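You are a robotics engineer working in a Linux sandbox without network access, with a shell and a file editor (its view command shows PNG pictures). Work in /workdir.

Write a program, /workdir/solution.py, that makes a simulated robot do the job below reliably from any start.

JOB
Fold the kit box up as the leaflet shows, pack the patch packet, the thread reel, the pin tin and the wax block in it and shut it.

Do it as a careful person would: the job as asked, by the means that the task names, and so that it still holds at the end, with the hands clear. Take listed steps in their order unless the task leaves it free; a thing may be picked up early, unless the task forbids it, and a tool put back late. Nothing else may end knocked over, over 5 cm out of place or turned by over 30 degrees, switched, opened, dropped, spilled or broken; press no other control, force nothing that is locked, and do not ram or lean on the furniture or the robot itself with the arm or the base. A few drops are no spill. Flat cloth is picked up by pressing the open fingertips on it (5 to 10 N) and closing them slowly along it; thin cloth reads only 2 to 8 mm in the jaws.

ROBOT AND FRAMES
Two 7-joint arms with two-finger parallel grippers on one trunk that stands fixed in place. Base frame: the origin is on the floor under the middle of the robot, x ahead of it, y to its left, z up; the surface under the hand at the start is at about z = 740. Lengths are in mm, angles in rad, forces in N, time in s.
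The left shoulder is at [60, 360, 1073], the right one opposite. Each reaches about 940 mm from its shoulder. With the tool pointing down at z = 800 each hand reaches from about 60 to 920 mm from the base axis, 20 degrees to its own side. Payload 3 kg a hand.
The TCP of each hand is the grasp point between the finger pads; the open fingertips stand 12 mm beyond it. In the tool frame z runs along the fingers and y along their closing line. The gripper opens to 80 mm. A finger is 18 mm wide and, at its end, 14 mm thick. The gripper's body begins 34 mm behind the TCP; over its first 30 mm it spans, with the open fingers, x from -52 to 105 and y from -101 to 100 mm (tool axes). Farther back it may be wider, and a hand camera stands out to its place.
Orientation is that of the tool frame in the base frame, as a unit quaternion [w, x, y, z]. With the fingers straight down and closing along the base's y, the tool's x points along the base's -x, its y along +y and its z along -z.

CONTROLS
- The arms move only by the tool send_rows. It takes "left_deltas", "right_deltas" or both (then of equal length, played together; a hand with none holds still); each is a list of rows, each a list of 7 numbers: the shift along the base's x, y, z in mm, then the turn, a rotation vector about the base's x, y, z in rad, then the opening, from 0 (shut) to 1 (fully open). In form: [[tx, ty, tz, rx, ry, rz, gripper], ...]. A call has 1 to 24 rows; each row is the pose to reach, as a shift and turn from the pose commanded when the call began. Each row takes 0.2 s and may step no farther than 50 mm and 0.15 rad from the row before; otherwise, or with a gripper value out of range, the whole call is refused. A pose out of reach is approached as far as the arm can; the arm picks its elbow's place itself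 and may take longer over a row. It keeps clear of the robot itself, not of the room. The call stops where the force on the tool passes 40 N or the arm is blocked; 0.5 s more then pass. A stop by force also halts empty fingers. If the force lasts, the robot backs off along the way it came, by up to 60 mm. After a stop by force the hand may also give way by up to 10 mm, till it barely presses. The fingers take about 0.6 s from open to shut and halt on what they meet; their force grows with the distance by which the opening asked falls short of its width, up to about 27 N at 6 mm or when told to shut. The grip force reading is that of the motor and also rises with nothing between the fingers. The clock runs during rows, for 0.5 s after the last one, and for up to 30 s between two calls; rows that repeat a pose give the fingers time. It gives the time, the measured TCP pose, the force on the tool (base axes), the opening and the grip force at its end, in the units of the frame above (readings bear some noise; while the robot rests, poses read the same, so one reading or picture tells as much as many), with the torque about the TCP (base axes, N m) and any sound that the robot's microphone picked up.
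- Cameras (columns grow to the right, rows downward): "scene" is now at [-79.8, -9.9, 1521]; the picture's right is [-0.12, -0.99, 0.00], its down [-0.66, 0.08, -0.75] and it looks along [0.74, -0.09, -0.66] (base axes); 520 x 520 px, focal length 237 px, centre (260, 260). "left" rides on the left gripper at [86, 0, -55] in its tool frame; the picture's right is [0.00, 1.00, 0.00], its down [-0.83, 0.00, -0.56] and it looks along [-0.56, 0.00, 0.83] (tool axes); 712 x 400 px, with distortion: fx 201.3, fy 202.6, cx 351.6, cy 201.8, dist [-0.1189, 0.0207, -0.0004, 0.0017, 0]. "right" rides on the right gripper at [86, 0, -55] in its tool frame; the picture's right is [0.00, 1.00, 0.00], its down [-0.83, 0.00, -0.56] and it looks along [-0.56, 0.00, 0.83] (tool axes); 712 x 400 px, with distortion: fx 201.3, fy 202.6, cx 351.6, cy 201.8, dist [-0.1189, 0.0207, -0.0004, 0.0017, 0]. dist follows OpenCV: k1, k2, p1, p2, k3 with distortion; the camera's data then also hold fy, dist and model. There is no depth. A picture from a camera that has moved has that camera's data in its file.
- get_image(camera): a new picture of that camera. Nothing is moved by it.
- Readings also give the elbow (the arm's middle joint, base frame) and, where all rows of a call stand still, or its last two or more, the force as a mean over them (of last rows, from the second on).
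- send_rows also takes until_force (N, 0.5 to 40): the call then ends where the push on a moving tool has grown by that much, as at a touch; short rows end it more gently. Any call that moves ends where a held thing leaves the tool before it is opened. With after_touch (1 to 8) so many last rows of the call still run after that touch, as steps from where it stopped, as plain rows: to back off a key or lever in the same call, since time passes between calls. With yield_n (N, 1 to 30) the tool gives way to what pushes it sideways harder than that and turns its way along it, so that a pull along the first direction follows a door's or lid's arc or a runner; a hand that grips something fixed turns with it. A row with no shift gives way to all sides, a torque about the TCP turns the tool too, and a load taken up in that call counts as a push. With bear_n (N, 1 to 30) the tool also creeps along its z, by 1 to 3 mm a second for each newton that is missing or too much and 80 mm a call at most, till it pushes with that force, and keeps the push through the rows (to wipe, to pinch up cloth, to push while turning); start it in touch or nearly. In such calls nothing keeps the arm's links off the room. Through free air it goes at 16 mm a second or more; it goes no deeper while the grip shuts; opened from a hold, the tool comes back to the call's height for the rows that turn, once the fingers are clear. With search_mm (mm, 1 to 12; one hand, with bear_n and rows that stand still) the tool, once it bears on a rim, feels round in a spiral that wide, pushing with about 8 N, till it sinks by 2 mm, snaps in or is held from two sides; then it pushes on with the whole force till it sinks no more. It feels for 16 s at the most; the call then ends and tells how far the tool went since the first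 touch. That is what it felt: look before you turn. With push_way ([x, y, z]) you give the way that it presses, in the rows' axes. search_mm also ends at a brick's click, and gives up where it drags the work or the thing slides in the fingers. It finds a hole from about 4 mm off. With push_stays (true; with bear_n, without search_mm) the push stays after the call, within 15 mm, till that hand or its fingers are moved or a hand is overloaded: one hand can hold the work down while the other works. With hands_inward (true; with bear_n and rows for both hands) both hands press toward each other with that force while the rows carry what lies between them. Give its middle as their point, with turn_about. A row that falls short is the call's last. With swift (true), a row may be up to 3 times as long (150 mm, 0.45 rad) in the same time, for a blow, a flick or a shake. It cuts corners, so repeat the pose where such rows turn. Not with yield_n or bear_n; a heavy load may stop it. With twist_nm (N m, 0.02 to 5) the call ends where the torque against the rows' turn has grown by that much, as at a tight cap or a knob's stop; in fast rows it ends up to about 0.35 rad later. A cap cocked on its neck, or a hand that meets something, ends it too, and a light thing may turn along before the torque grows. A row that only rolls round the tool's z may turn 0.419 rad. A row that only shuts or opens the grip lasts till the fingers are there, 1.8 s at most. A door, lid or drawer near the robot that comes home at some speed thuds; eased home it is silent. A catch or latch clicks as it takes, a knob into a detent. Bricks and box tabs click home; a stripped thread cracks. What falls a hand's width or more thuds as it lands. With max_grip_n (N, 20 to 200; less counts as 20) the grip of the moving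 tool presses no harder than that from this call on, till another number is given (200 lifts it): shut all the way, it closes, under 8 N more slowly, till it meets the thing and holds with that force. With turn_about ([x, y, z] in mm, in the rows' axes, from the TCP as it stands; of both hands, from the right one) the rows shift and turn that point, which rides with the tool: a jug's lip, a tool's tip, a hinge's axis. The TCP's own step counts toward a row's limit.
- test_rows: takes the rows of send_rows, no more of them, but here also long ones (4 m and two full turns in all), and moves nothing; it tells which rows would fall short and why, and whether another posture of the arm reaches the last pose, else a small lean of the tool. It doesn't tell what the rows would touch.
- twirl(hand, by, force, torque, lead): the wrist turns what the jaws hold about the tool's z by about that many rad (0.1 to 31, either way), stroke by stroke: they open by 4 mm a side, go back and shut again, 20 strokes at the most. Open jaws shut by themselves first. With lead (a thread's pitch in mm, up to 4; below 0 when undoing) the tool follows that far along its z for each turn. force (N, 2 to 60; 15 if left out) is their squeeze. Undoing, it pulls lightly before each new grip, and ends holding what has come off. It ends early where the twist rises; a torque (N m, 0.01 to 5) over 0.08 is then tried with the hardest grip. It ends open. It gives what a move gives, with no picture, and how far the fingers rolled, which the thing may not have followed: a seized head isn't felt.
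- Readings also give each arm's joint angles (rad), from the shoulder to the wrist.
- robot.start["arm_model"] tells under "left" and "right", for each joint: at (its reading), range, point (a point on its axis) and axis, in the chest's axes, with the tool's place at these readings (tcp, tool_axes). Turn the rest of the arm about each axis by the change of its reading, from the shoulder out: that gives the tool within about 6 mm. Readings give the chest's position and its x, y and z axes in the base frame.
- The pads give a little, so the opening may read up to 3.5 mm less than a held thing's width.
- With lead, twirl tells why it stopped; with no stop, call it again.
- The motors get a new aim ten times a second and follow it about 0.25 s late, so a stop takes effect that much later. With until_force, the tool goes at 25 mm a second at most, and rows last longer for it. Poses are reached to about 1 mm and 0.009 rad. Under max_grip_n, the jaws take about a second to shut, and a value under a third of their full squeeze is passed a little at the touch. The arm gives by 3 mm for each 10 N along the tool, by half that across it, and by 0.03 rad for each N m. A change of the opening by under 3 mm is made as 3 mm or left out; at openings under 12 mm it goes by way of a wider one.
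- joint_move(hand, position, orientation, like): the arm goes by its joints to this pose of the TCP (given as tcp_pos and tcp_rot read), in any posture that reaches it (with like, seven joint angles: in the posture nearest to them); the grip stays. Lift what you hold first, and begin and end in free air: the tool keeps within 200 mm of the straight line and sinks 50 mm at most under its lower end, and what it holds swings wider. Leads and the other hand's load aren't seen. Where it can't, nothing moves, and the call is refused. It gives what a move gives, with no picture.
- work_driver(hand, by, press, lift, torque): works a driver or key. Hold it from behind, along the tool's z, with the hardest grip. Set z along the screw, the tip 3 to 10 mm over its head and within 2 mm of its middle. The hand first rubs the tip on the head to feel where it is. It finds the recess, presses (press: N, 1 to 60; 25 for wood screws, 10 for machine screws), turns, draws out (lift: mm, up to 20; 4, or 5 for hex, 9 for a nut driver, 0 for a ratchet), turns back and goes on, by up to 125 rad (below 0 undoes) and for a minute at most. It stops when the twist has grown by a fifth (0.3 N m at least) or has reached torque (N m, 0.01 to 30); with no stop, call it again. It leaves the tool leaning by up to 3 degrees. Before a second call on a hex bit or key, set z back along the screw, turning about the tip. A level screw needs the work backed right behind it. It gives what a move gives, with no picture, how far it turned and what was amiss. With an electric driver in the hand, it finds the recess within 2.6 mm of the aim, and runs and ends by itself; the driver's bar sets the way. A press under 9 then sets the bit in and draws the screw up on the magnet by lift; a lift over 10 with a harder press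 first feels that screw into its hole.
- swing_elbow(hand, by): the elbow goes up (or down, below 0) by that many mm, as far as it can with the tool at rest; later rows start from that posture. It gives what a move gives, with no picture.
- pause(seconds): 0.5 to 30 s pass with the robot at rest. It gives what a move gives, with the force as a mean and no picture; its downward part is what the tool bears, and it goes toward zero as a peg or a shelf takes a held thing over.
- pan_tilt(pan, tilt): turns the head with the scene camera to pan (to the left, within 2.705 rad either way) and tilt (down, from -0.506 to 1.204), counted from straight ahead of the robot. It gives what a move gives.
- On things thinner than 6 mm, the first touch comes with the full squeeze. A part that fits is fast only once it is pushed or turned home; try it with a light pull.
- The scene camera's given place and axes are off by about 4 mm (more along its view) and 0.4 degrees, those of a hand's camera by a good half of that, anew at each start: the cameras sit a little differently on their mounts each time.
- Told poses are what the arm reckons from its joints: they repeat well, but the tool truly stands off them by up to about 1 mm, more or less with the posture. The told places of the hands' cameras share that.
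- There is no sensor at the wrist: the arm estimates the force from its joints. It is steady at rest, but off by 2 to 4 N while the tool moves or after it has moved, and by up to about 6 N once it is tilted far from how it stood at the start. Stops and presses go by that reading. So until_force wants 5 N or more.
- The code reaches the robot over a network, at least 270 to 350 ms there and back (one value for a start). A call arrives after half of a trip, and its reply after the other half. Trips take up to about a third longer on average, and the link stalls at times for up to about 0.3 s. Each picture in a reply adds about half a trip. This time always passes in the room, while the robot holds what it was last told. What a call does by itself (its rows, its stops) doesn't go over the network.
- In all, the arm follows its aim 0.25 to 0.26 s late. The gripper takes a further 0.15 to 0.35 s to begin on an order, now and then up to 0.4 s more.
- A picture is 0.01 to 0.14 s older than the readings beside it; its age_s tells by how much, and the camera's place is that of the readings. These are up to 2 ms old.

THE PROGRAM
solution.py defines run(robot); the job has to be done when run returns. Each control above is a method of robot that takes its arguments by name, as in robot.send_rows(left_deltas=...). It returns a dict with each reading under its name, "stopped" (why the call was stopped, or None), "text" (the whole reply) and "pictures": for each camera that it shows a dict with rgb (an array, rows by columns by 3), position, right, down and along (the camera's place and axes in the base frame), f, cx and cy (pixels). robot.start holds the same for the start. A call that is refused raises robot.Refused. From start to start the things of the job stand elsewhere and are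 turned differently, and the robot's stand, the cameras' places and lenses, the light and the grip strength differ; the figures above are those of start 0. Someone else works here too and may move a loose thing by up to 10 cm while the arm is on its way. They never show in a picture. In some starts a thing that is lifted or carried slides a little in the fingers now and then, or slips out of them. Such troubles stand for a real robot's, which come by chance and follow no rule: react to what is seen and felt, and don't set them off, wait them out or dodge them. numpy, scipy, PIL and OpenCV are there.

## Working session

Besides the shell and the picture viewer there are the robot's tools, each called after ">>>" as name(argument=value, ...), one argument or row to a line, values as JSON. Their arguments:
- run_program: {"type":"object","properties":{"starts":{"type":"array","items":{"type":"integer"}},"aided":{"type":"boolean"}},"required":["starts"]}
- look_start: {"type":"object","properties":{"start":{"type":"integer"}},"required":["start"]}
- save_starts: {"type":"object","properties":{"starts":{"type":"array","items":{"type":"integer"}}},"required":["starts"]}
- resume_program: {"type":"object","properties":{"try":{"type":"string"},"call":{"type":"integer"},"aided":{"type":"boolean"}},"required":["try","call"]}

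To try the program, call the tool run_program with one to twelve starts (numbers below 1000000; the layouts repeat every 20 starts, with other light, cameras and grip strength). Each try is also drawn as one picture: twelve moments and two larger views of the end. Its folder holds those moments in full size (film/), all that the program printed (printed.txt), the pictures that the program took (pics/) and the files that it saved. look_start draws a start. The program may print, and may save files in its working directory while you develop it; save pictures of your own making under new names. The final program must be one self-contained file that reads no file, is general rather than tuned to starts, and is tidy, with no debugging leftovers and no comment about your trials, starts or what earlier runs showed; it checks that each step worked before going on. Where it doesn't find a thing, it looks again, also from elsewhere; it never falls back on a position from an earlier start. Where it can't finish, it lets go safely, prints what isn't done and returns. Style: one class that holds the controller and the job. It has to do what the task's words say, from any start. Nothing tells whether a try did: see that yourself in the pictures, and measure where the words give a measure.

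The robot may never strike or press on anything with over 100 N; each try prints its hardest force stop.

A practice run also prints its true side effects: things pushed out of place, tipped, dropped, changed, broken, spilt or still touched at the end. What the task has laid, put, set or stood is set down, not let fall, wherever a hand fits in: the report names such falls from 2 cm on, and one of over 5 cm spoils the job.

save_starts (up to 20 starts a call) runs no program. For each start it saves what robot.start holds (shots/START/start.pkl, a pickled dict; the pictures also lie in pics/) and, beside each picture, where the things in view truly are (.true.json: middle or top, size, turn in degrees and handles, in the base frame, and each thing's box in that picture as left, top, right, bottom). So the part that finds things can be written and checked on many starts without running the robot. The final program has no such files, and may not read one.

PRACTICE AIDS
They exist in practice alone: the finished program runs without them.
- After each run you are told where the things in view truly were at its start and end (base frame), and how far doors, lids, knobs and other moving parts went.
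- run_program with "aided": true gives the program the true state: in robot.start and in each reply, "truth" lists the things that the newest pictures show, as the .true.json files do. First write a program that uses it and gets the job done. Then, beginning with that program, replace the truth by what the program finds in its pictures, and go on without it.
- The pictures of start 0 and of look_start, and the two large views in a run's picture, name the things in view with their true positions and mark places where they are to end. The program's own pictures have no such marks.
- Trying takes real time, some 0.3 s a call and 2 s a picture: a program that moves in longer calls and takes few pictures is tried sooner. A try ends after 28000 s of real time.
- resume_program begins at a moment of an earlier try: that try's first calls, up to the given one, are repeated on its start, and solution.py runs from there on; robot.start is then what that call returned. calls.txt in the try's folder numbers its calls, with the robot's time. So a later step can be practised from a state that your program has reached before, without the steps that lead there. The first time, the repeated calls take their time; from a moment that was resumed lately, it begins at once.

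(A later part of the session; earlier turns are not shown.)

```bash
cd /workdir && R=1 ./G 067_start18 '^#20' '^!! pack pin tin.*zzz' | sed -n '9,36p' | cut -c1-170; echo; R=1 ./G 067_start18 '^#6' '^#7' | grep -B3 -A3 -m1 'limit' | cut -c1-200; echo;  R=1 ./G 067_start11 '^#21' '^#22' | tail -17 | cut -c1-170
```

```text
p101 wax block [602.3 292.2 -13.9] [-1.7 -1.8 11.1]
1201 pick:885 l[-337 -156 92] e[-0 -0 0] F[1 1 -1] w54 | RLW93
p102 pin tin lie0 1.77 [-1.2 -1 0.1]
p102 pin tin [812.8 210 157.1] [-1.2 -1 0.1]
1203 pick:893 l[-338 -156 35] e[-0 -0 0] F[1 1 1] w54 | 
1206 pick:899 l[-338 -157 2] e[0 -0 0] F[0 1 -0] w54 | 
1208 pick:904 l[-338 -157 2] e[0 -0 0] F[-0 1 -0] w35 | 
1209 pick:904 l[-338 -157 2] e[0 -0 0] F[0 1 -0] w35 | 
p104 seat -1.6 0.87 [-1.1 0.7 4.5] 0
1211 pick:907 l[-339 -156 17] e[-0 -0 1] F[1 1 -2] w35 | 
1217 carry:945 l[29 -195 17] e[-1 -0 1] F[1 2 -1] w35 | RBE91 LBE91
1218 stow:1028 l[30 -195 69] e[-0 -0 -0] F[2 2 -1] w29 stopped in row 3 (left hand): the held thing left the tool | 
!! pack pin tin: stopped in row 3 (left hand): the held thing left the tool
1219 let_go:1428 l[30 -195 70] e[0 -0 0] F[2 2 -1] w0 | 
1221 let_go:1431 l[30 -195 70] e[0 -0 0] F[2 1 -1] w8 | 
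1223 let_go:1433 l[30 -195 90] e[-0 -0 0] F[0 1 -0] w8 | 
1224 let_go:1435 l[30 -195 130] e[0 -0 0] F[0 1 1] w8 | 
1226 let_go:1433 r[35 477 260] e[0 -0 0] F[1 -0 0] w79 | 
1227 rest:379 r[35 477 240] e[0 -0 0] F[0 -1 1] w79 | 
1228 pack:1057 l[30 -195 160] e[0 -0 0] F[0 1 -2] w8 | 
1232 pack:1058 l[1 -120 289] e[-0 -0 -0] F[1 2 -1] w0 | 
p105 box [-1 0.1 0.5] 0.99
1234 survey:805 l[4 -122 290] e[0 0 0] F[0 1 0] w0 | 
1236 survey:805 l[-165 -119 289] e[0 -0 -0] F[1 1 -1] w0 | 
p107 pin tin lie0 1.78 [-0.6 -1.9 0.9]
p107 pin tin lie1 0.00 None
p107 pin tin lie2 0.00 None
p107 pin tin [443.4 239.1 97.9] [-0.6 -1.9 0.9]

elb 46/55
p27 box [-1.5 -0.1 -0.7] 0.96
319 push_over:1121 l[156 -56 30] e[0 0 -0] F[1 0 -1] w0 r[1 105 3] e[-0 -0 8] F[5 4 23] w79 | 
322 push_over:1123 l[130 -49 44] e[35 2 22] F[1 1 1] w0 r[17 102 3] e[-0 -0 8] F[0 1 -0] w79 stopped in row 13 (right hand): the force on the tool passed its limit at 40 N | [528 -139 175]
!! fold_side right: stopped in row 13 (right hand): the force on the tool passed its limit at 40 N
324 let_go:1433<<module>:52 l[130 -49 64] e[0 0 0] F[1 0 0] w0 r[17 102 3] e[0 0 -0] F[1 1 -0] w79 | 
326 let_go:1435<<module>:52 l[131 -48 129] e[0 0 -0] F[-1 2 0] w0 r[17 102 3] e[0 -0 -0] F[1 1 0] w79 | 

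p115 box [-0.9 0.5 0] 0.99
1287 stow:1041 l[33 -37 70] e[-0 0 0] F[1 0 -1] w30 | 
1290 lower:918 l[33 -37 37] e[-0 -0 28] F[1 2 -1] w30 stopped in row 11 (left hand): the force on the tool changed by as much as was asked; the commanded pose now lies on
1292 stow:1047 l[34 -41 43] e[0 -0 0] F[1 -0 -1] w30 | 
1293 lower:918 l[34 -40 37] e[0 0 27] F[2 1 -1] w30 stopped in row 4 (left hand): the force on the tool changed by as much as was asked; the commanded pose now lies on th
1295 stow:1047 l[34 -43 43] e[0 0 0] F[0 2 -1] w30 | 
1296 lower:918 l[33 -43 35] e[-0 -0 26] F[1 1 -0] w30 stopped in row 4 (left hand): the force on the tool changed by as much as was asked; the commanded pose now lies on 
1298 stow:1051 l[33 -35 36] e[0 0 0] F[1 1 -0] w30 | 
1299 release:925 l[34 -35 37] e[1 0 0] F[1 0 -0] w42 | 
1301 release:927 l[34 -35 91] e[1 0 -0] F[1 2 -1] w42 | 
1302 pack:1068<<module>:52 l[34 -35 105] e[0 0 0] F[1 -0 -1] w42 | 
1304 pack:1068<<module>:52 l[1 -0 150] e[1 0 0] F[1 0 -2] w80 | 
p116 box [-0.1 0.5 0.5] 0.99
p116 wax block lie0 1.38 [-1.8 -2.1 -29.8]
p116 wax block [443.2 65.9 39.2] [-1.8 -2.1 -29.8] LIE0/42
pat[-31.9 3.1 13] y90 t0 thr[33 56.9 17] y-33 t180 pin[33.2 5.8 12] y-90 t0 wax[34.8 -35.2 23] y127 t42
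#22 t=1305 shut
```

```bash
cd /workdir && grep -E " RS " runs/067_start18/log.txt | head; sed -n '/^#6/,/^!!/p' runs/067_start18/moves.txt | tail -4 | cut -c1-330; for d in runs/067_*; do sed -n '/^#6/,/^#7/p' $d/moves.txt | grep -m1 -E "push_over" | sed 's/.*|//' | tr '\n' ' '; grep -E " RS " $d/log.txt | sed -n 4p; done
```

```text
p15 RS 26/25.7
p15 RS 24/25.7
p18 RS 50/48.3
p18 RS 50/48.3
p31 RS 94/94.0
p31 RS 94/94.0
p27 box [-1.5 -0.1 -0.7] 0.96
319.3 push_over:1121<fold_side:1266 l[156.8 -56.6 30.6] e[0.8 0.1 -0.2] F[1 0 -1] w0.0 r[ 1.1 105 3.6] e[-0.3 -0.1 8.5] F[5 4 23] w79.9 | [502 -135 180] RS49 LBE-35 LS93
322.8 push_over:1123<fold_side:1266 l[130.3 -49.3 44 ] e[35.8 2.9 22.3] F[1 1 1] w0.0 r[17.7 102.4 3.8] e[-0.9 -0.7 8.7] F[0 1 -0] w79.9 stopped in row 13 (right hand): the force on the tool passed its limit at 40 N (the readings are from after the stop); the commanded pose is now the measured one | [528 -139 175] RS49 LBE-35 LS
!! fold_side right: stopped in row 13 (right hand): the force on the tool passed its limit at 40 N (the readings are from after the stop); the commanded pose is now the measured one
 [501 -135 180] RS50 LBE-34 LS93 p23 RS 48/45.8
 [501 -135 -179] RS50 LBE-36 LS94 p14 RS 50/47.1
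 [501 -133 -179] RS50 LBE-37 LS94 p14 RS 50/46.7
 [502 -135 180] RS49 LBE-35 LS93 p18 RS 50/48.3
 [500 -135 180] RS50 LBE-34 LS93 p28 RS 48/46.7
 [500 -134 180] RS51 LBE-38 LS94 p20 RS 47/45.2
 [501 -135 -179] RS50 LBE-35 LS93 p20 RS 49/45.9
 [500 -136 179] RS49 LBE-37 LS94 p18 RS 46/48.0
 [501 -135 -179] RS51 LBE-38 LS94 p20 RS 45/44.8
 [503 -134 -178] RS50 LBE-38 LS94 p21 RS 46/47.0
```

```bash
cd /workdir && grep -E '^pat\[|seat' runs/067_start24/log.txt | cut -c1-150 | tail -9; R=1 ./G 067_start24 '^#21' '^#22' | tail -12 | head -7 | cut -c1-170; R=1 ./G 067_start24 '^#22' '^#23' | tail -32 | head -12 | cut -c1-190
```

```text
pat[-32.9 3.6 13 ] y-90 t0 thr[32 56.5 17 ] y74 t0
p96 seat -2.6 0.97 [-0.1 0.1 4.1] 0
p97 seat -2.1 0.97 [-0.7 -0.3 4.9] 0
p98 seat 2.4 0.38 [-0.1 0.1 9.3] 1
pat[-32.9 3.6 13 ] y-90 t0 thr[32.1 61.4 17 ] y75 t0 pin[32.2 11.4 12 ] y-90 t0
p105 seat -0.2 1.00 [-1.1 -0.4 5.4] 0
p106 seat -0.3 1.00 [-1.6 0.3 5.7] 0
p107 seat 3.3 0.85 [-1.1 -0.1 8.7] 1
pat[-32.9 3.6 13 ] y-90 t0 thr[32.1 61.4 17 ] y75 t0 pin[32.2 11.4 12 ] y-90 t0 wax[31.3 -40.6 12 ] y-1 t0
1293 stow:1041 l[32 -43 70] e[-0 -0 0] F[0 1 -1] w33 | 
1297 lower:918 l[31 -44 9] e[-1 -0 -0] F[-1 1 2] w33 | 
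1298 stow:1051 l[32 -41 10] e[-0 -0 0] F[0 0 1] w33 | 
1299 release:925 l[31 -42 10] e[-0 -0 0] F[-0 1 1] w41 | 
1302 release:927 l[32 -40 65] e[-0 0 0] F[1 1 1] w41 | 
1303 pack:1068<<module>:52 l[31 -40 105] e[-1 0 0] F[-0 2 -0] w41 | 
1305 pack:1068<<module>:52 l[0 1 150] e[0 1 0] F[-1 1 -1] w79 | 
1320 pin:402 l[-0 -80 55] e[-0 0 3] F[1 1 12] w0 | 
1321 pin:405 l[-0 -80 54] e[-0 0 4] F[1 0 14] w0 | 
elb 88/62
1323 stand_lid:1229 l[-0 -81 54] e[-0 -0 4] F[1 -0 14] w0 r[3 335 53] e[0 -0 -0] F[1 -2 -2] w0 | 
1327 stand_lid:1230 l[-0 -81 54] e[-0 -0 4] F[1 -0 14] w0 r[1 89 135] e[0 0 -0] F[1 -1 -1] w0 | L5 RLW94 LLW90 BW87
1329 stand_lid:1231 l[-0 -81 54] e[-0 -0 4] F[1 -0 14] w0 r[0 87 83] e[-0 0 -0] F[1 -0 0] w0 | BW89 RBE90
1332 shut:1399<<module>:52 l[-0 -81 54] e[-0 -0 4] F[1 -2 12] w0 r[1 59 70] e[0 0 0] F[-0 1 1] w0 | L56
1339 shut:1401<<module>:52 l[-1 -103 121] e[-1 -0 0] F[0 1 -0] w0 | [475 48 -179]
1341 shut:1401<<module>:52 l[-1 -87 152] e[-1 0 0] F[-1 2 1] w0 | 
1346 shut:1402<<module>:52 l[-1 -58 106] e[-1 -0 0] F[-1 -0 1] w0 | LF115
1350 shut:1404<<module>:52 l[0 -74 62] e[-0 -0 0] F[-1 -1 2] w0 r[1 55 60] e[-0 0 1] F[2 2 6] w0 | [476 48 -179] LF111 L79
1352 shut:1408<<module>:52 r[1 54 59] e[-0 0 1] F[3 3 8] w0 | LF113 L81
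```

```bash
cd /workdir && cp main.py old/main_v10.py && wc -l main.py && sed -n 1,420p main.py
```

```text
1483 main.py
"""Fold the kit box, pack the four things in it and shut it.

Box frame: X to the box's right, Y towards its lid, Z up from the table; mm and degrees.
A place is (x, y, yaw) on the table. A hand pose is (x, y, z, azimuth of the hand's camera,
lean towards x, lean towards y, opening); with no lean the fingers point straight down.
"""
import itertools
import re
from collections import namedtuple

import cv2
import numpy as np
from scipy.ndimage import maximum_filter1d
from scipy.spatial.transform import Rotation

L, R = 'left', 'right'
OTHER = {L: R, R: L}
SIGN = {L: -1, R: 1}                # side of the box
TABLE = 740.0
SHOULDER = {L: (60, 360, 1073), R: (60, -360, 1073)}
WRIST_MIDDLE = {L: -45, R: 45}      # camera azimuth at mid wrist travel, from the way to the shoulder
WRIST_BACK, WRIST_ASIDE = 207, 88   # the wrist's place from the TCP
WRIST_NEAR, WRIST_FAR, WRIST_FARTHEST, WRIST_TURN = 245, 692, 714, 150
ELBOW_OUT = (-1.45, 0.87, 1.45, 2.35, -1.08, 1.03)      # joint angles for a hand straight ahead of its shoulder
TIP, TIP_CORNER, PAD = (0, 0, 12), (-9, 0, 12), (0, 0, 6)
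FINGER = 14                         # from the shut pads to a finger's back
SKIM = 0.7                          # fingertip height that just clears the table
HOVER = 105                         # fingertip height that clears the walls
CARRY, OVER_WALL = 14, 68           # heights of a held thing's underside
IN_BOX = 9.5                        # fingertip height at which the palm just clears the walls
BEFORE_BOX = -195                   # Y at which a held thing is raised to cross the front wall
LIFTED = 17                         # a finger gets under a panel that stands at this angle

FRONT_STATION = (490, -135, 180)    # both arms reach the sides and the front wall here
BACK_STATION = (480, 45, 180)       # and the lid here
BENCH = (280, 1000, -480, 560)      # x and y range in which things are looked for

MID = 1.5                           # creases lie in the middle of the card
FRONT_THICKNESS = 9.2               # of the front wall, the ears and the inner wall together
WALL, SIDE_X, EAR_Y, FLOOR_Y, LID_X, LID_Y, FLAP_Y = 51, 86.5, 78.3, 81.6, 82, 132.6, 286
LID = FLAP_Y - LID_Y

# A grip on a thing: the hand's azimuth in the thing's frame, the width held, the hand's lean, the play of each
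# open jaw, the shift from the thing's middle, and the height of the fingertips over its underside.
Grip = namedtuple('Grip', 'azimuth width lean play shift gap')

# A way in which a thing can lie. looks: its convex parts by colour; grips: the hand's azimuth in the thing's
# frame, the width held, and how far off the middle it may be held.
Lie = namedtuple('Lie', 'solid symmetry looks grips')


def cos(degrees):
    return np.cos(np.radians(degrees))


def sin(degrees):
    return np.sin(np.radians(degrees))


def wrap(degrees):
    return (degrees + 180) % 360 - 180


def way(degrees):
    return np.array([cos(degrees), sin(degrees)])


def turn(vector):
    """Rotation matrix of a rotation vector in degrees."""
    return cv2.Rodrigues(np.radians(np.array(vector, float)))[0]


def tool_axes(pose):
    return turn([-pose[5], pose[4], 0]) @ turn([0, 0, pose[3]]) @ np.diag([1.0, -1, -1])


def placed(points, place, height=0):
    """Points of a thing's own frame, in the base frame."""
    return np.asarray(points, float) @ turn([0, 0, place[2]]).T + (place[0], place[1], TABLE + height)


def local(points, place):
    """Points of the base frame, in a thing's own frame."""
    return (np.asarray(points, float) - (place[0], place[1], TABLE)) @ turn([0, 0, place[2]])


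def between(a, b, share):
    """The place that lies so far along from place a to place b."""
    return np.array(a) + share * np.array([b[0] - a[0], b[1] - a[1], wrap(b[2] - a[2])])


def around(place, span):
    return place[0] - span, place[0] + span, place[1] - span, place[1] + span


def prism(outline, low, high):
    return np.array([(x, y, z) for z in (low, high) for x, y in outline], float)


def cuboid(x0, x1, y0, y1, z0, z1):
    return prism([(x0, y0), (x1, y0), (x1, y1), (x0, y1)], z0, z1)


def ring(radius, corners):
    return [radius * way(90 + 360 * k / corners) for k in range(corners)]


def wheel(outline, thickness, axle):
    """A prism that lies on its rim, with its axis along y at this height."""
    return prism(outline, -thickness / 2, thickness / 2)[:, (1, 2, 0)] + (0, 0, axle)


def edge_points(solid, spacing=5):
    """Points along the edges of a prism's two faces."""
    return np.vstack([np.linspace(a, b, int(np.linalg.norm(b - a) / spacing) + 2)
                      for face in np.split(solid, 2) for a, b in zip(face, np.roll(face, 1, axis=0))])


def sample(image, pixels):
    return cv2.remap(image, pixels.astype(np.float32), None, cv2.INTER_LINEAR)


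def hand_solids(opening):
    """The gripper as boxes in the tool frame: body, back block, camera, wrist and fingers."""
    solids = [cuboid(-32, 32, -100, 100, -125, -34), cuboid(-52, 0, -16, 16, -100, -45),
              cuboid(0, 105, -22, 22, -100, -49), cuboid(-60, 60, -70, 70, -300, -125)]
    for s in (1, -1):
        pad = opening / 2
        solids += [cuboid(-9, 9, s * pad, s * (pad + 14), -6, 12),
                   cuboid(-9, 9, s * (pad + 2), s * (pad + 20), -20, -6),
                   cuboid(-9, 9, s * (pad + 6), s * (pad + 26), -34, -20)]
    return solids


def box_panels():
    """Panel name: (parent, point on its crease, crease axis, outline as it lies flat)."""
    def rect(half, y0, y1):
        return [(-half, y0), (half, y0), (half, y1), (-half, y1)]

    panels = {
        'floor': (None, None, None, rect(SIDE_X, -FLOOR_Y, FLOOR_Y)),
        'front wall': ('floor', (0, -FLOOR_Y), (-1, 0), rect(87.5, -LID_Y - 1, -FLOOR_Y)),
        'wall top': ('front wall', (0, -LID_Y), (-1, 0), rect(83, -140.3, -LID_Y)),
        'inner wall': ('wall top', (0, -139.3), (-1, 0), rect(82.5, -188.5, -139.3)),
        'back wall': ('floor', (0, FLOOR_Y), (1, 0), rect(86, FLOOR_Y, LID_Y)),
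        'lid': ('back wall', (0, LID_Y), (1, 0), rect(LID_X, LID_Y, FLAP_Y)),
        'lid flap': ('lid', (0, FLAP_Y), (1, 0), [(-77, FLAP_Y), (77, FLAP_Y), (65, 328), (-65, 328)]),
    }
    side = np.array([(SIDE_X, -EAR_Y), (137.5, -EAR_Y), (137.5, EAR_Y), (SIDE_X, EAR_Y)])
    ear = np.array([(89.3, EAR_Y), (135.7, EAR_Y), (135.7, 118), (125.8, 138), (89.3, 138)])
    wing = np.array([(LID_X, 139), (93, 142), (103, 150), (113, 163), (125, 186), (125, 262.5), (LID_X, 279)])
    for name, s in SIGN.items():
        panels[name + ' side'] = ('floor', (s * SIDE_X, 0), (0, -s), side * (s, 1))
        panels[name + ' front ear'] = (name + ' side', (0, -EAR_Y), (-1, 0), ear * (s, -1))
        panels[name + ' back ear'] = (name + ' side', (0, EAR_Y), (1, 0), ear * (s, 1))
        panels[name + ' lid wing'] = ('lid', (s * LID_X, 0), (0, -s), wing * (s, 1))
    return panels


PANELS = box_panels()

# Panels that are raised by their cut edge: outward way, distance of the crease, length.
EDGES = {'right side': (way(0), SIDE_X, 51.3), 'left side': (way(180), SIDE_X, 51.3),
         'right lid wing': (way(0), LID_X, 43), 'left lid wing': (way(180), LID_X, 43),
         'inner wall': (way(270), LID_Y, 54.9), 'lid flap': (way(90), FLAP_Y, 42)}

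LABEL = [(-13.5, -22), (13.5, -22), (17.5, -12), (17.5, 12), (13.5, 22), (-13.5, 22), (-17.5, 12), (-17.5, -12)]
PACKET = Lie(cuboid(-62.5, 62.5, -23, 23, 0, 20), 180,
             {'pale': [prism(LABEL, 4, 20)],
              'brown': [cuboid(-61, -16, -21, 21, 4, 17.5), cuboid(16, 61, -21, 21, 4, 17.5)]},
             [(0, 46, 25), (180, 46, 25)])
REEL = Lie(prism(ring(20, 18), 0, 28), 20,
           {'pale': [prism(ring(20, 18), 26.5, 28)], 'dark': [prism(ring(2, 4), 27, 28)]},
           [(azimuth, 40, 0) for azimuth in range(0, 360, 20)])
TIN = Lie(cuboid(-29, 29, -18, 18, 0, 19), 180, {'red': [cuboid(-29, 29, -18, 18, 14, 19)]},
          [(0, 36, 17), (180, 36, 17), (90, 58, 0), (270, 58, 0)])
WAX = Lie(prism(ring(20.8, 6), 0, 18), 60, {'yellow': [prism(ring(19.5, 6), 1, 18)]},
          [(azimuth, 36, 0) for azimuth in range(30, 360, 60)])

# How each thing lies, and how it may come to lie if it slips from the fingers: upside down or on its side.
THINGS = {
    'patch packet': [PACKET],
    'thread reel': [
        REEL, REEL._replace(looks={'pale': REEL.looks['pale']}),
        Lie(wheel(ring(20, 18), 28, 20), 180, {'thread': [wheel(ring(18, 12), 24, 20)]}, [(0, 28, 0), (180, 28, 0)])],
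    'pin tin': [
        TIN, TIN._replace(looks={'metal': [cuboid(-28, 28, -17, 17, 17, 19)]}),
        Lie(cuboid(-29, 29, -9.5, 9.5, 0, 36), 360,
            {'red': [cuboid(-29, 29, 4, 9.5, 0, 36)], 'metal': [cuboid(-27, 27, -9.5, 4, 33, 35)]},
            [(0, 19, 17), (180, 19, 17), *TIN.grips[2:]])],
    'wax block': [
        WAX,
        Lie(wheel(ring(20.8, 6), 18, 18), 180, {'yellow': [wheel(ring(19.5, 6), 17, 18)]}, [(0, 18, 0), (180, 18, 0)])],
}

# X and Y where a thing is lowered into the box, and the Y to which it is then slid.
SLOTS = {'patch packet': (-32, 2, 6), 'thread reel': (33, 35, 56), 'pin tin': (33, -18, 6), 'wax block': (33, -47, -45)}

# The leaflet leans on a stand; it is known by the three brown figures in its lowest row.
LEAFLET_STAND = np.array([(x, y, z) for y in (-212, 212) for x, z in ((0, 0), (193, 0), (135, 265), (125, 265))], float)
LEAFLET_FIGURES = [np.array([(up * sin(27), y, up * cos(27)) for y, up in figure]) for figure in (
    [(195, 60), (154, 87), (105, 66), (145, 38)],
    [(77, 58), (32, 91), (-28, 67), (-26, 50), (17, 16), (76, 42)],
    [(-93, 14), (-93, 83), (-157, 83), (-157, 14)])]


class KitBoxJob:
    """Drives both arms and does the job. A step that goes wrong raises RuntimeError."""

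    def __init__(self, robot):
        self.robot = robot
        self.reply = robot.start
        self.aim = {}                               # commanded pose of each hand
        for hand in (L, R):
            self.aim[hand] = self.measured(hand)
        self.pins = {L: False, R: False}            # whether a hand pins the box
        self.gripped = {L: None, R: None}           # what a hand has in its jaws
        self.clicks = 0                             # how many have been heard
        self.mount = {camera: np.zeros(6) for camera in (L, R, 'scene')}
        self.card_colour = {}                       # the card's colour in each camera
        self.box = None                             # place of the box
        self.fold = dict.fromkeys(PANELS, 0.0)      # angle of each crease
        self.things = {}                            # place of each thing
        self.lie = {name: lies[0] for name, lies in THINGS.items()}
        self.upset = set()                          # things that may lie otherwise by now
        self.leaflet = None                         # place of the middle of its foot
        self.bare = None                            # map of the room on the table, in mm
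        self.clutter = np.zeros((0, 3))             # points on other things

    # ---- Moving ----

    def wrist_middle(self, hand, position):
        """The azimuth at which the wrist is in the middle of its travel."""
        x, y = np.subtract(SHOULDER[hand][:2], position[:2])
        return np.degrees(np.arctan2(y, x)) % 360 + WRIST_MIDDLE[hand]

    def stretch(self, hand, pose):
        """The distance from shoulder to wrist."""
        x, y, z = (pose[:3] - SHOULDER[hand]) @ tool_axes(pose)
        return np.hypot(np.hypot(x, y) - WRIST_ASIDE, z - WRIST_BACK)

    def reaches(self, hand, pose, far=WRIST_FAR):
        return WRIST_NEAR < self.stretch(hand, pose) < far and abs(pose[3] - self.wrist_middle(hand, pose)) < WRIST_TURN

    def measured(self, hand):
        w, x, y, z = self.reply[hand + '_tcp_rot']
        axes = Rotation.from_quat([x, y, z, w]).as_matrix()
        position = np.array(self.reply[hand + '_tcp_pos'], float)
        back = -axes[:, 2]
        lean = back[:2] / max(np.hypot(*back[:2]), 1e-9) * np.degrees(np.arccos(np.clip(back[2], -1, 1)))
        camera = turn([lean[1], -lean[0], 0]) @ axes[:, 0]
        near = self.aim[hand][3] if hand in self.aim else self.wrist_middle(hand, position)
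        azimuth = near + wrap(np.degrees(np.arctan2(camera[1], camera[0])) - near)
        return np.array([*position, azimuth, *lean, self.reply[hand + '_width']])

    def force(self, hand):
        return np.array(self.reply[hand + '_contact_force'], float)

    def at(self, hand, x, y, z, azimuth, opening=0, lean=(0, 0), point=TIP, place=None):
        """The pose that puts a point of the tool at x, y, z of a place's frame (by default the box's)."""
        place = self.box if place is None else place
        position = placed((x, y, z), place)
        middle = self.wrist_middle(hand, position)
        pose = np.array([*position, middle + wrap(azimuth + place[2] - middle),
                         *(turn([0, 0, place[2]])[:2, :2] @ lean), opening])
        pose[:3] -= tool_axes(pose) @ point
        return pose

    def changed(self, pose, height=None, rise=0, opening=None):
        pose = pose.copy()
        pose[2] = (pose[2] if height is None else TABLE + TIP[2] + height) + rise
        pose[6] = pose[6] if opening is None else opening
        return pose

    def move(self, ways, step=40, turn_step=7.4, **options):
        """Take the hands through their lists of poses together."""
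        rows = {}
        for hand, poses in ways.items():
            rows[hand], a = [], self.aim[hand]
            for b in poses:
                d = b - a
                size = max(np.linalg.norm(d[:3]) / step, (abs(d[3]) + np.hypot(d[4], d[5])) / turn_step)
                rows[hand] += list(np.linspace(a, b, max(1, int(np.ceil(size - 1e-6))) + 1)[1:])
                a = b
        count, done = max(map(len, rows.values())), 0
        rows = {hand: (poses + [poses[-1]] * count)[:count] for hand, poses in rows.items()}
        while done < count:
            aims = dict(self.aim)
            self.send({hand: poses[done:done + 24] for hand, poses in rows.items()}, options)
            self.clicks += (self.reply.get('heard') or '').count('click')
            stop = self.reply['stopped']
            if not stop:
                done += 24
                continue
            self.aim = {hand: np.array([*self.measured(hand)[:6], self.aim[hand][6]]) for hand in (L, R)}
            if 'held thing left' in stop and not any(self.gripped.values()):
                # Card that slides on between the fingers is no mishap.
                done += min(int(re.search(r'row (\d+)', stop)[1]), count - done - 1)
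                rows = {hand: rows.get(hand, [aims[hand]] * count) for hand in (L, R)}
            elif 'until_force' in options and 'held thing left' not in stop:
                break
            else:
                raise RuntimeError(stop)

    def send(self, rows, options):
        call = {}
        for hand, poses in rows.items():
            a = self.aim[hand]
            call[hand + '_deltas'] = [
                [*map(float, b[:3] - a[:3]),
                 *map(float, Rotation.from_matrix(tool_axes(b) @ tool_axes(a).T).as_rotvec()),
                 float(np.clip(b[6] / 80, 0, 1))] for b in poses]
        self.reply = self.robot.send_rows(**call, **options)
        self.aim.update({hand: poses[-1].copy() for hand, poses in rows.items()})

    def fly(self, hand, poses, step=40):
        """Move through free air, and make up for it if the arm ends off its aim."""
        self.move({hand: poses}, step)
        for _ in range(2):
            now = self.measured(hand)
            if np.abs(now - poses[-1])[:6].max() < 1.6:
                return
            self.aim[hand][:6] = now[:6]
            self.move({hand: poses[-1:]}, 20)
        if np.abs(self.measured(hand) - poses[-1])[:6].max() > 6:
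            self.aim[hand][:6] = self.measured(hand)[:6]
            raise RuntimeError(f'the {hand} hand falls short of its aim')

    def rise(self, hand, height=HOVER):
        if self.pins[hand]:
            self.pins[hand] = False
            self.move({hand: [self.changed(self.aim[hand], rise=14)]}, 4)
        if self.aim[hand][2] < TABLE + height:
            self.move({hand: [self.changed(self.aim[hand], height)]})

    def travel(self, hand, *poses):
        """Leave the work upwards and go through these poses."""
        self.rise(hand)
        self.fly(hand, list(poses))

    def aside(self, hand, pose):
        """The pose, shifted to the hand's own side."""
        pose = self.changed(pose, 150)
        pose[1] = np.clip(pose[1] + np.sign(SHOULDER[hand][1]) * 180, -470, 470)
        pose[0] = np.clip(pose[0], 460, 520)
        return pose

    def elbow_out(self, hand):
        """How far the elbow is swung from the top to the arm's own side, in degrees."""
        x, y, _ = self.aim[hand][:3] - SHOULDER[hand]
        elbow = np.subtract(self.reply[hand + '_elbow'], SHOULDER[hand])
        out = np.sign(SHOULDER[hand][1]) * (x * elbow[1] - y * elbow[0]) / np.hypot(x, y)
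        return np.degrees(np.arctan2(out, elbow[2]))

    def set_elbow_out(self, hand, pose):
        """Go to a pose by the joints, into the posture with the elbow out."""
        x, y, _ = pose[:3] - SHOULDER[hand]
        side = np.sign(SHOULDER[hand][1])
        like = [*ELBOW_OUT, float(side * np.radians(pose[3] - self.wrist_middle(hand, pose)))]
        like[0] -= float(side * np.arctan2(y, x))
        orientation = np.roll(Rotation.from_matrix(tool_axes(pose)).as_quat(), 1)
        self.reply = self.robot.joint_move(hand=hand, position=pose[:3].tolist(),
                                           orientation=orientation.tolist(), like=like)
        self.aim[hand] = np.array([*pose[:6], self.aim[hand][6]])

    def stand_by(self, hand, pose):
        """Wait beside a pose with the elbow out, which keeps the two wrists apart."""
        self.travel(hand, self.aside(hand, pose))
        if self.elbow_out(hand) < 35:
            self.set_elbow_out(hand, self.aim[hand])

    def resting(self, hand):
        return self.at(hand, 0, 0, 240, 0, 80, place=(450, np.sign(SHOULDER[hand][1]) * 430, 180))

    def rest(self, hand):
        """Put a hand at its own side, out of the other's way and the head camera's view."""
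        pose = self.resting(hand)
        if np.abs(pose - self.aim[hand]).max() > 1:
            self.travel(hand, *([self.aside(hand, self.aim[hand])] if self.aim[hand][2] < pose[2] - 50 else []), pose)

    def set_jaws(self, hand, opening, **options):
        """Open or shut the jaws and wait till they stand still; returns their width."""
        width = np.inf
        for _ in range(4):
            self.move({hand: [self.changed(self.aim[hand], opening=opening)] * 2}, **options)
            before, width = width, self.reply[hand + '_width']
            if abs(width - opening) < 1.5 or abs(width - before) < 0.7:
                break
        return width

    def pin(self, hand, x, y, azimuth, opening=0, lean=(0, 0), z=3, force=23):
        """Pin the box to the table with the fingertips."""
        def over(height):
            return self.at(hand, x, y, z + height, azimuth, opening, lean)

        self.stand_by(hand, over(0))
        self.fly(hand, [over(max(55, HOVER - z))])
        self.move({hand: [over(9)]}, 25)
        idle = self.force(hand)[2]
        self.pins[hand] = True
        trial = force / 4
        self.move({hand: [over(height) for height in (6, 4, 2.8, 2, 1.4, 0.8, 0.2, -0.4, -1)]
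                   + [over(-trial * share) for share in (0.33, 0.5, 0.75, 1)]})
        depth = np.clip(trial * force / max(self.force(hand)[2] - idle, 1), 3, 12)
        self.move({hand: [over(-depth)]}, 2)
        if self.force(hand)[2] - idle < force / 3:
            raise RuntimeError(f'the {hand} hand does not bear on the box')

    def set_up(self, hand, spot, *pin):
        """Bring a hand over its spot (x, y, azimuth), pin the box with the other and look at it."""
        other = OTHER[hand]
        for _ in range(3):
            self.rise(hand)
            self.travel(other, self.aside(other, self.aim[other]))
            over = self.at(hand, *spot[:2], 130, spot[2])
            self.travel(hand, over)
            if self.elbow_out(hand) < 22:
                self.stand_by(hand, over)
                self.fly(hand, [over])
            before = self.box
```

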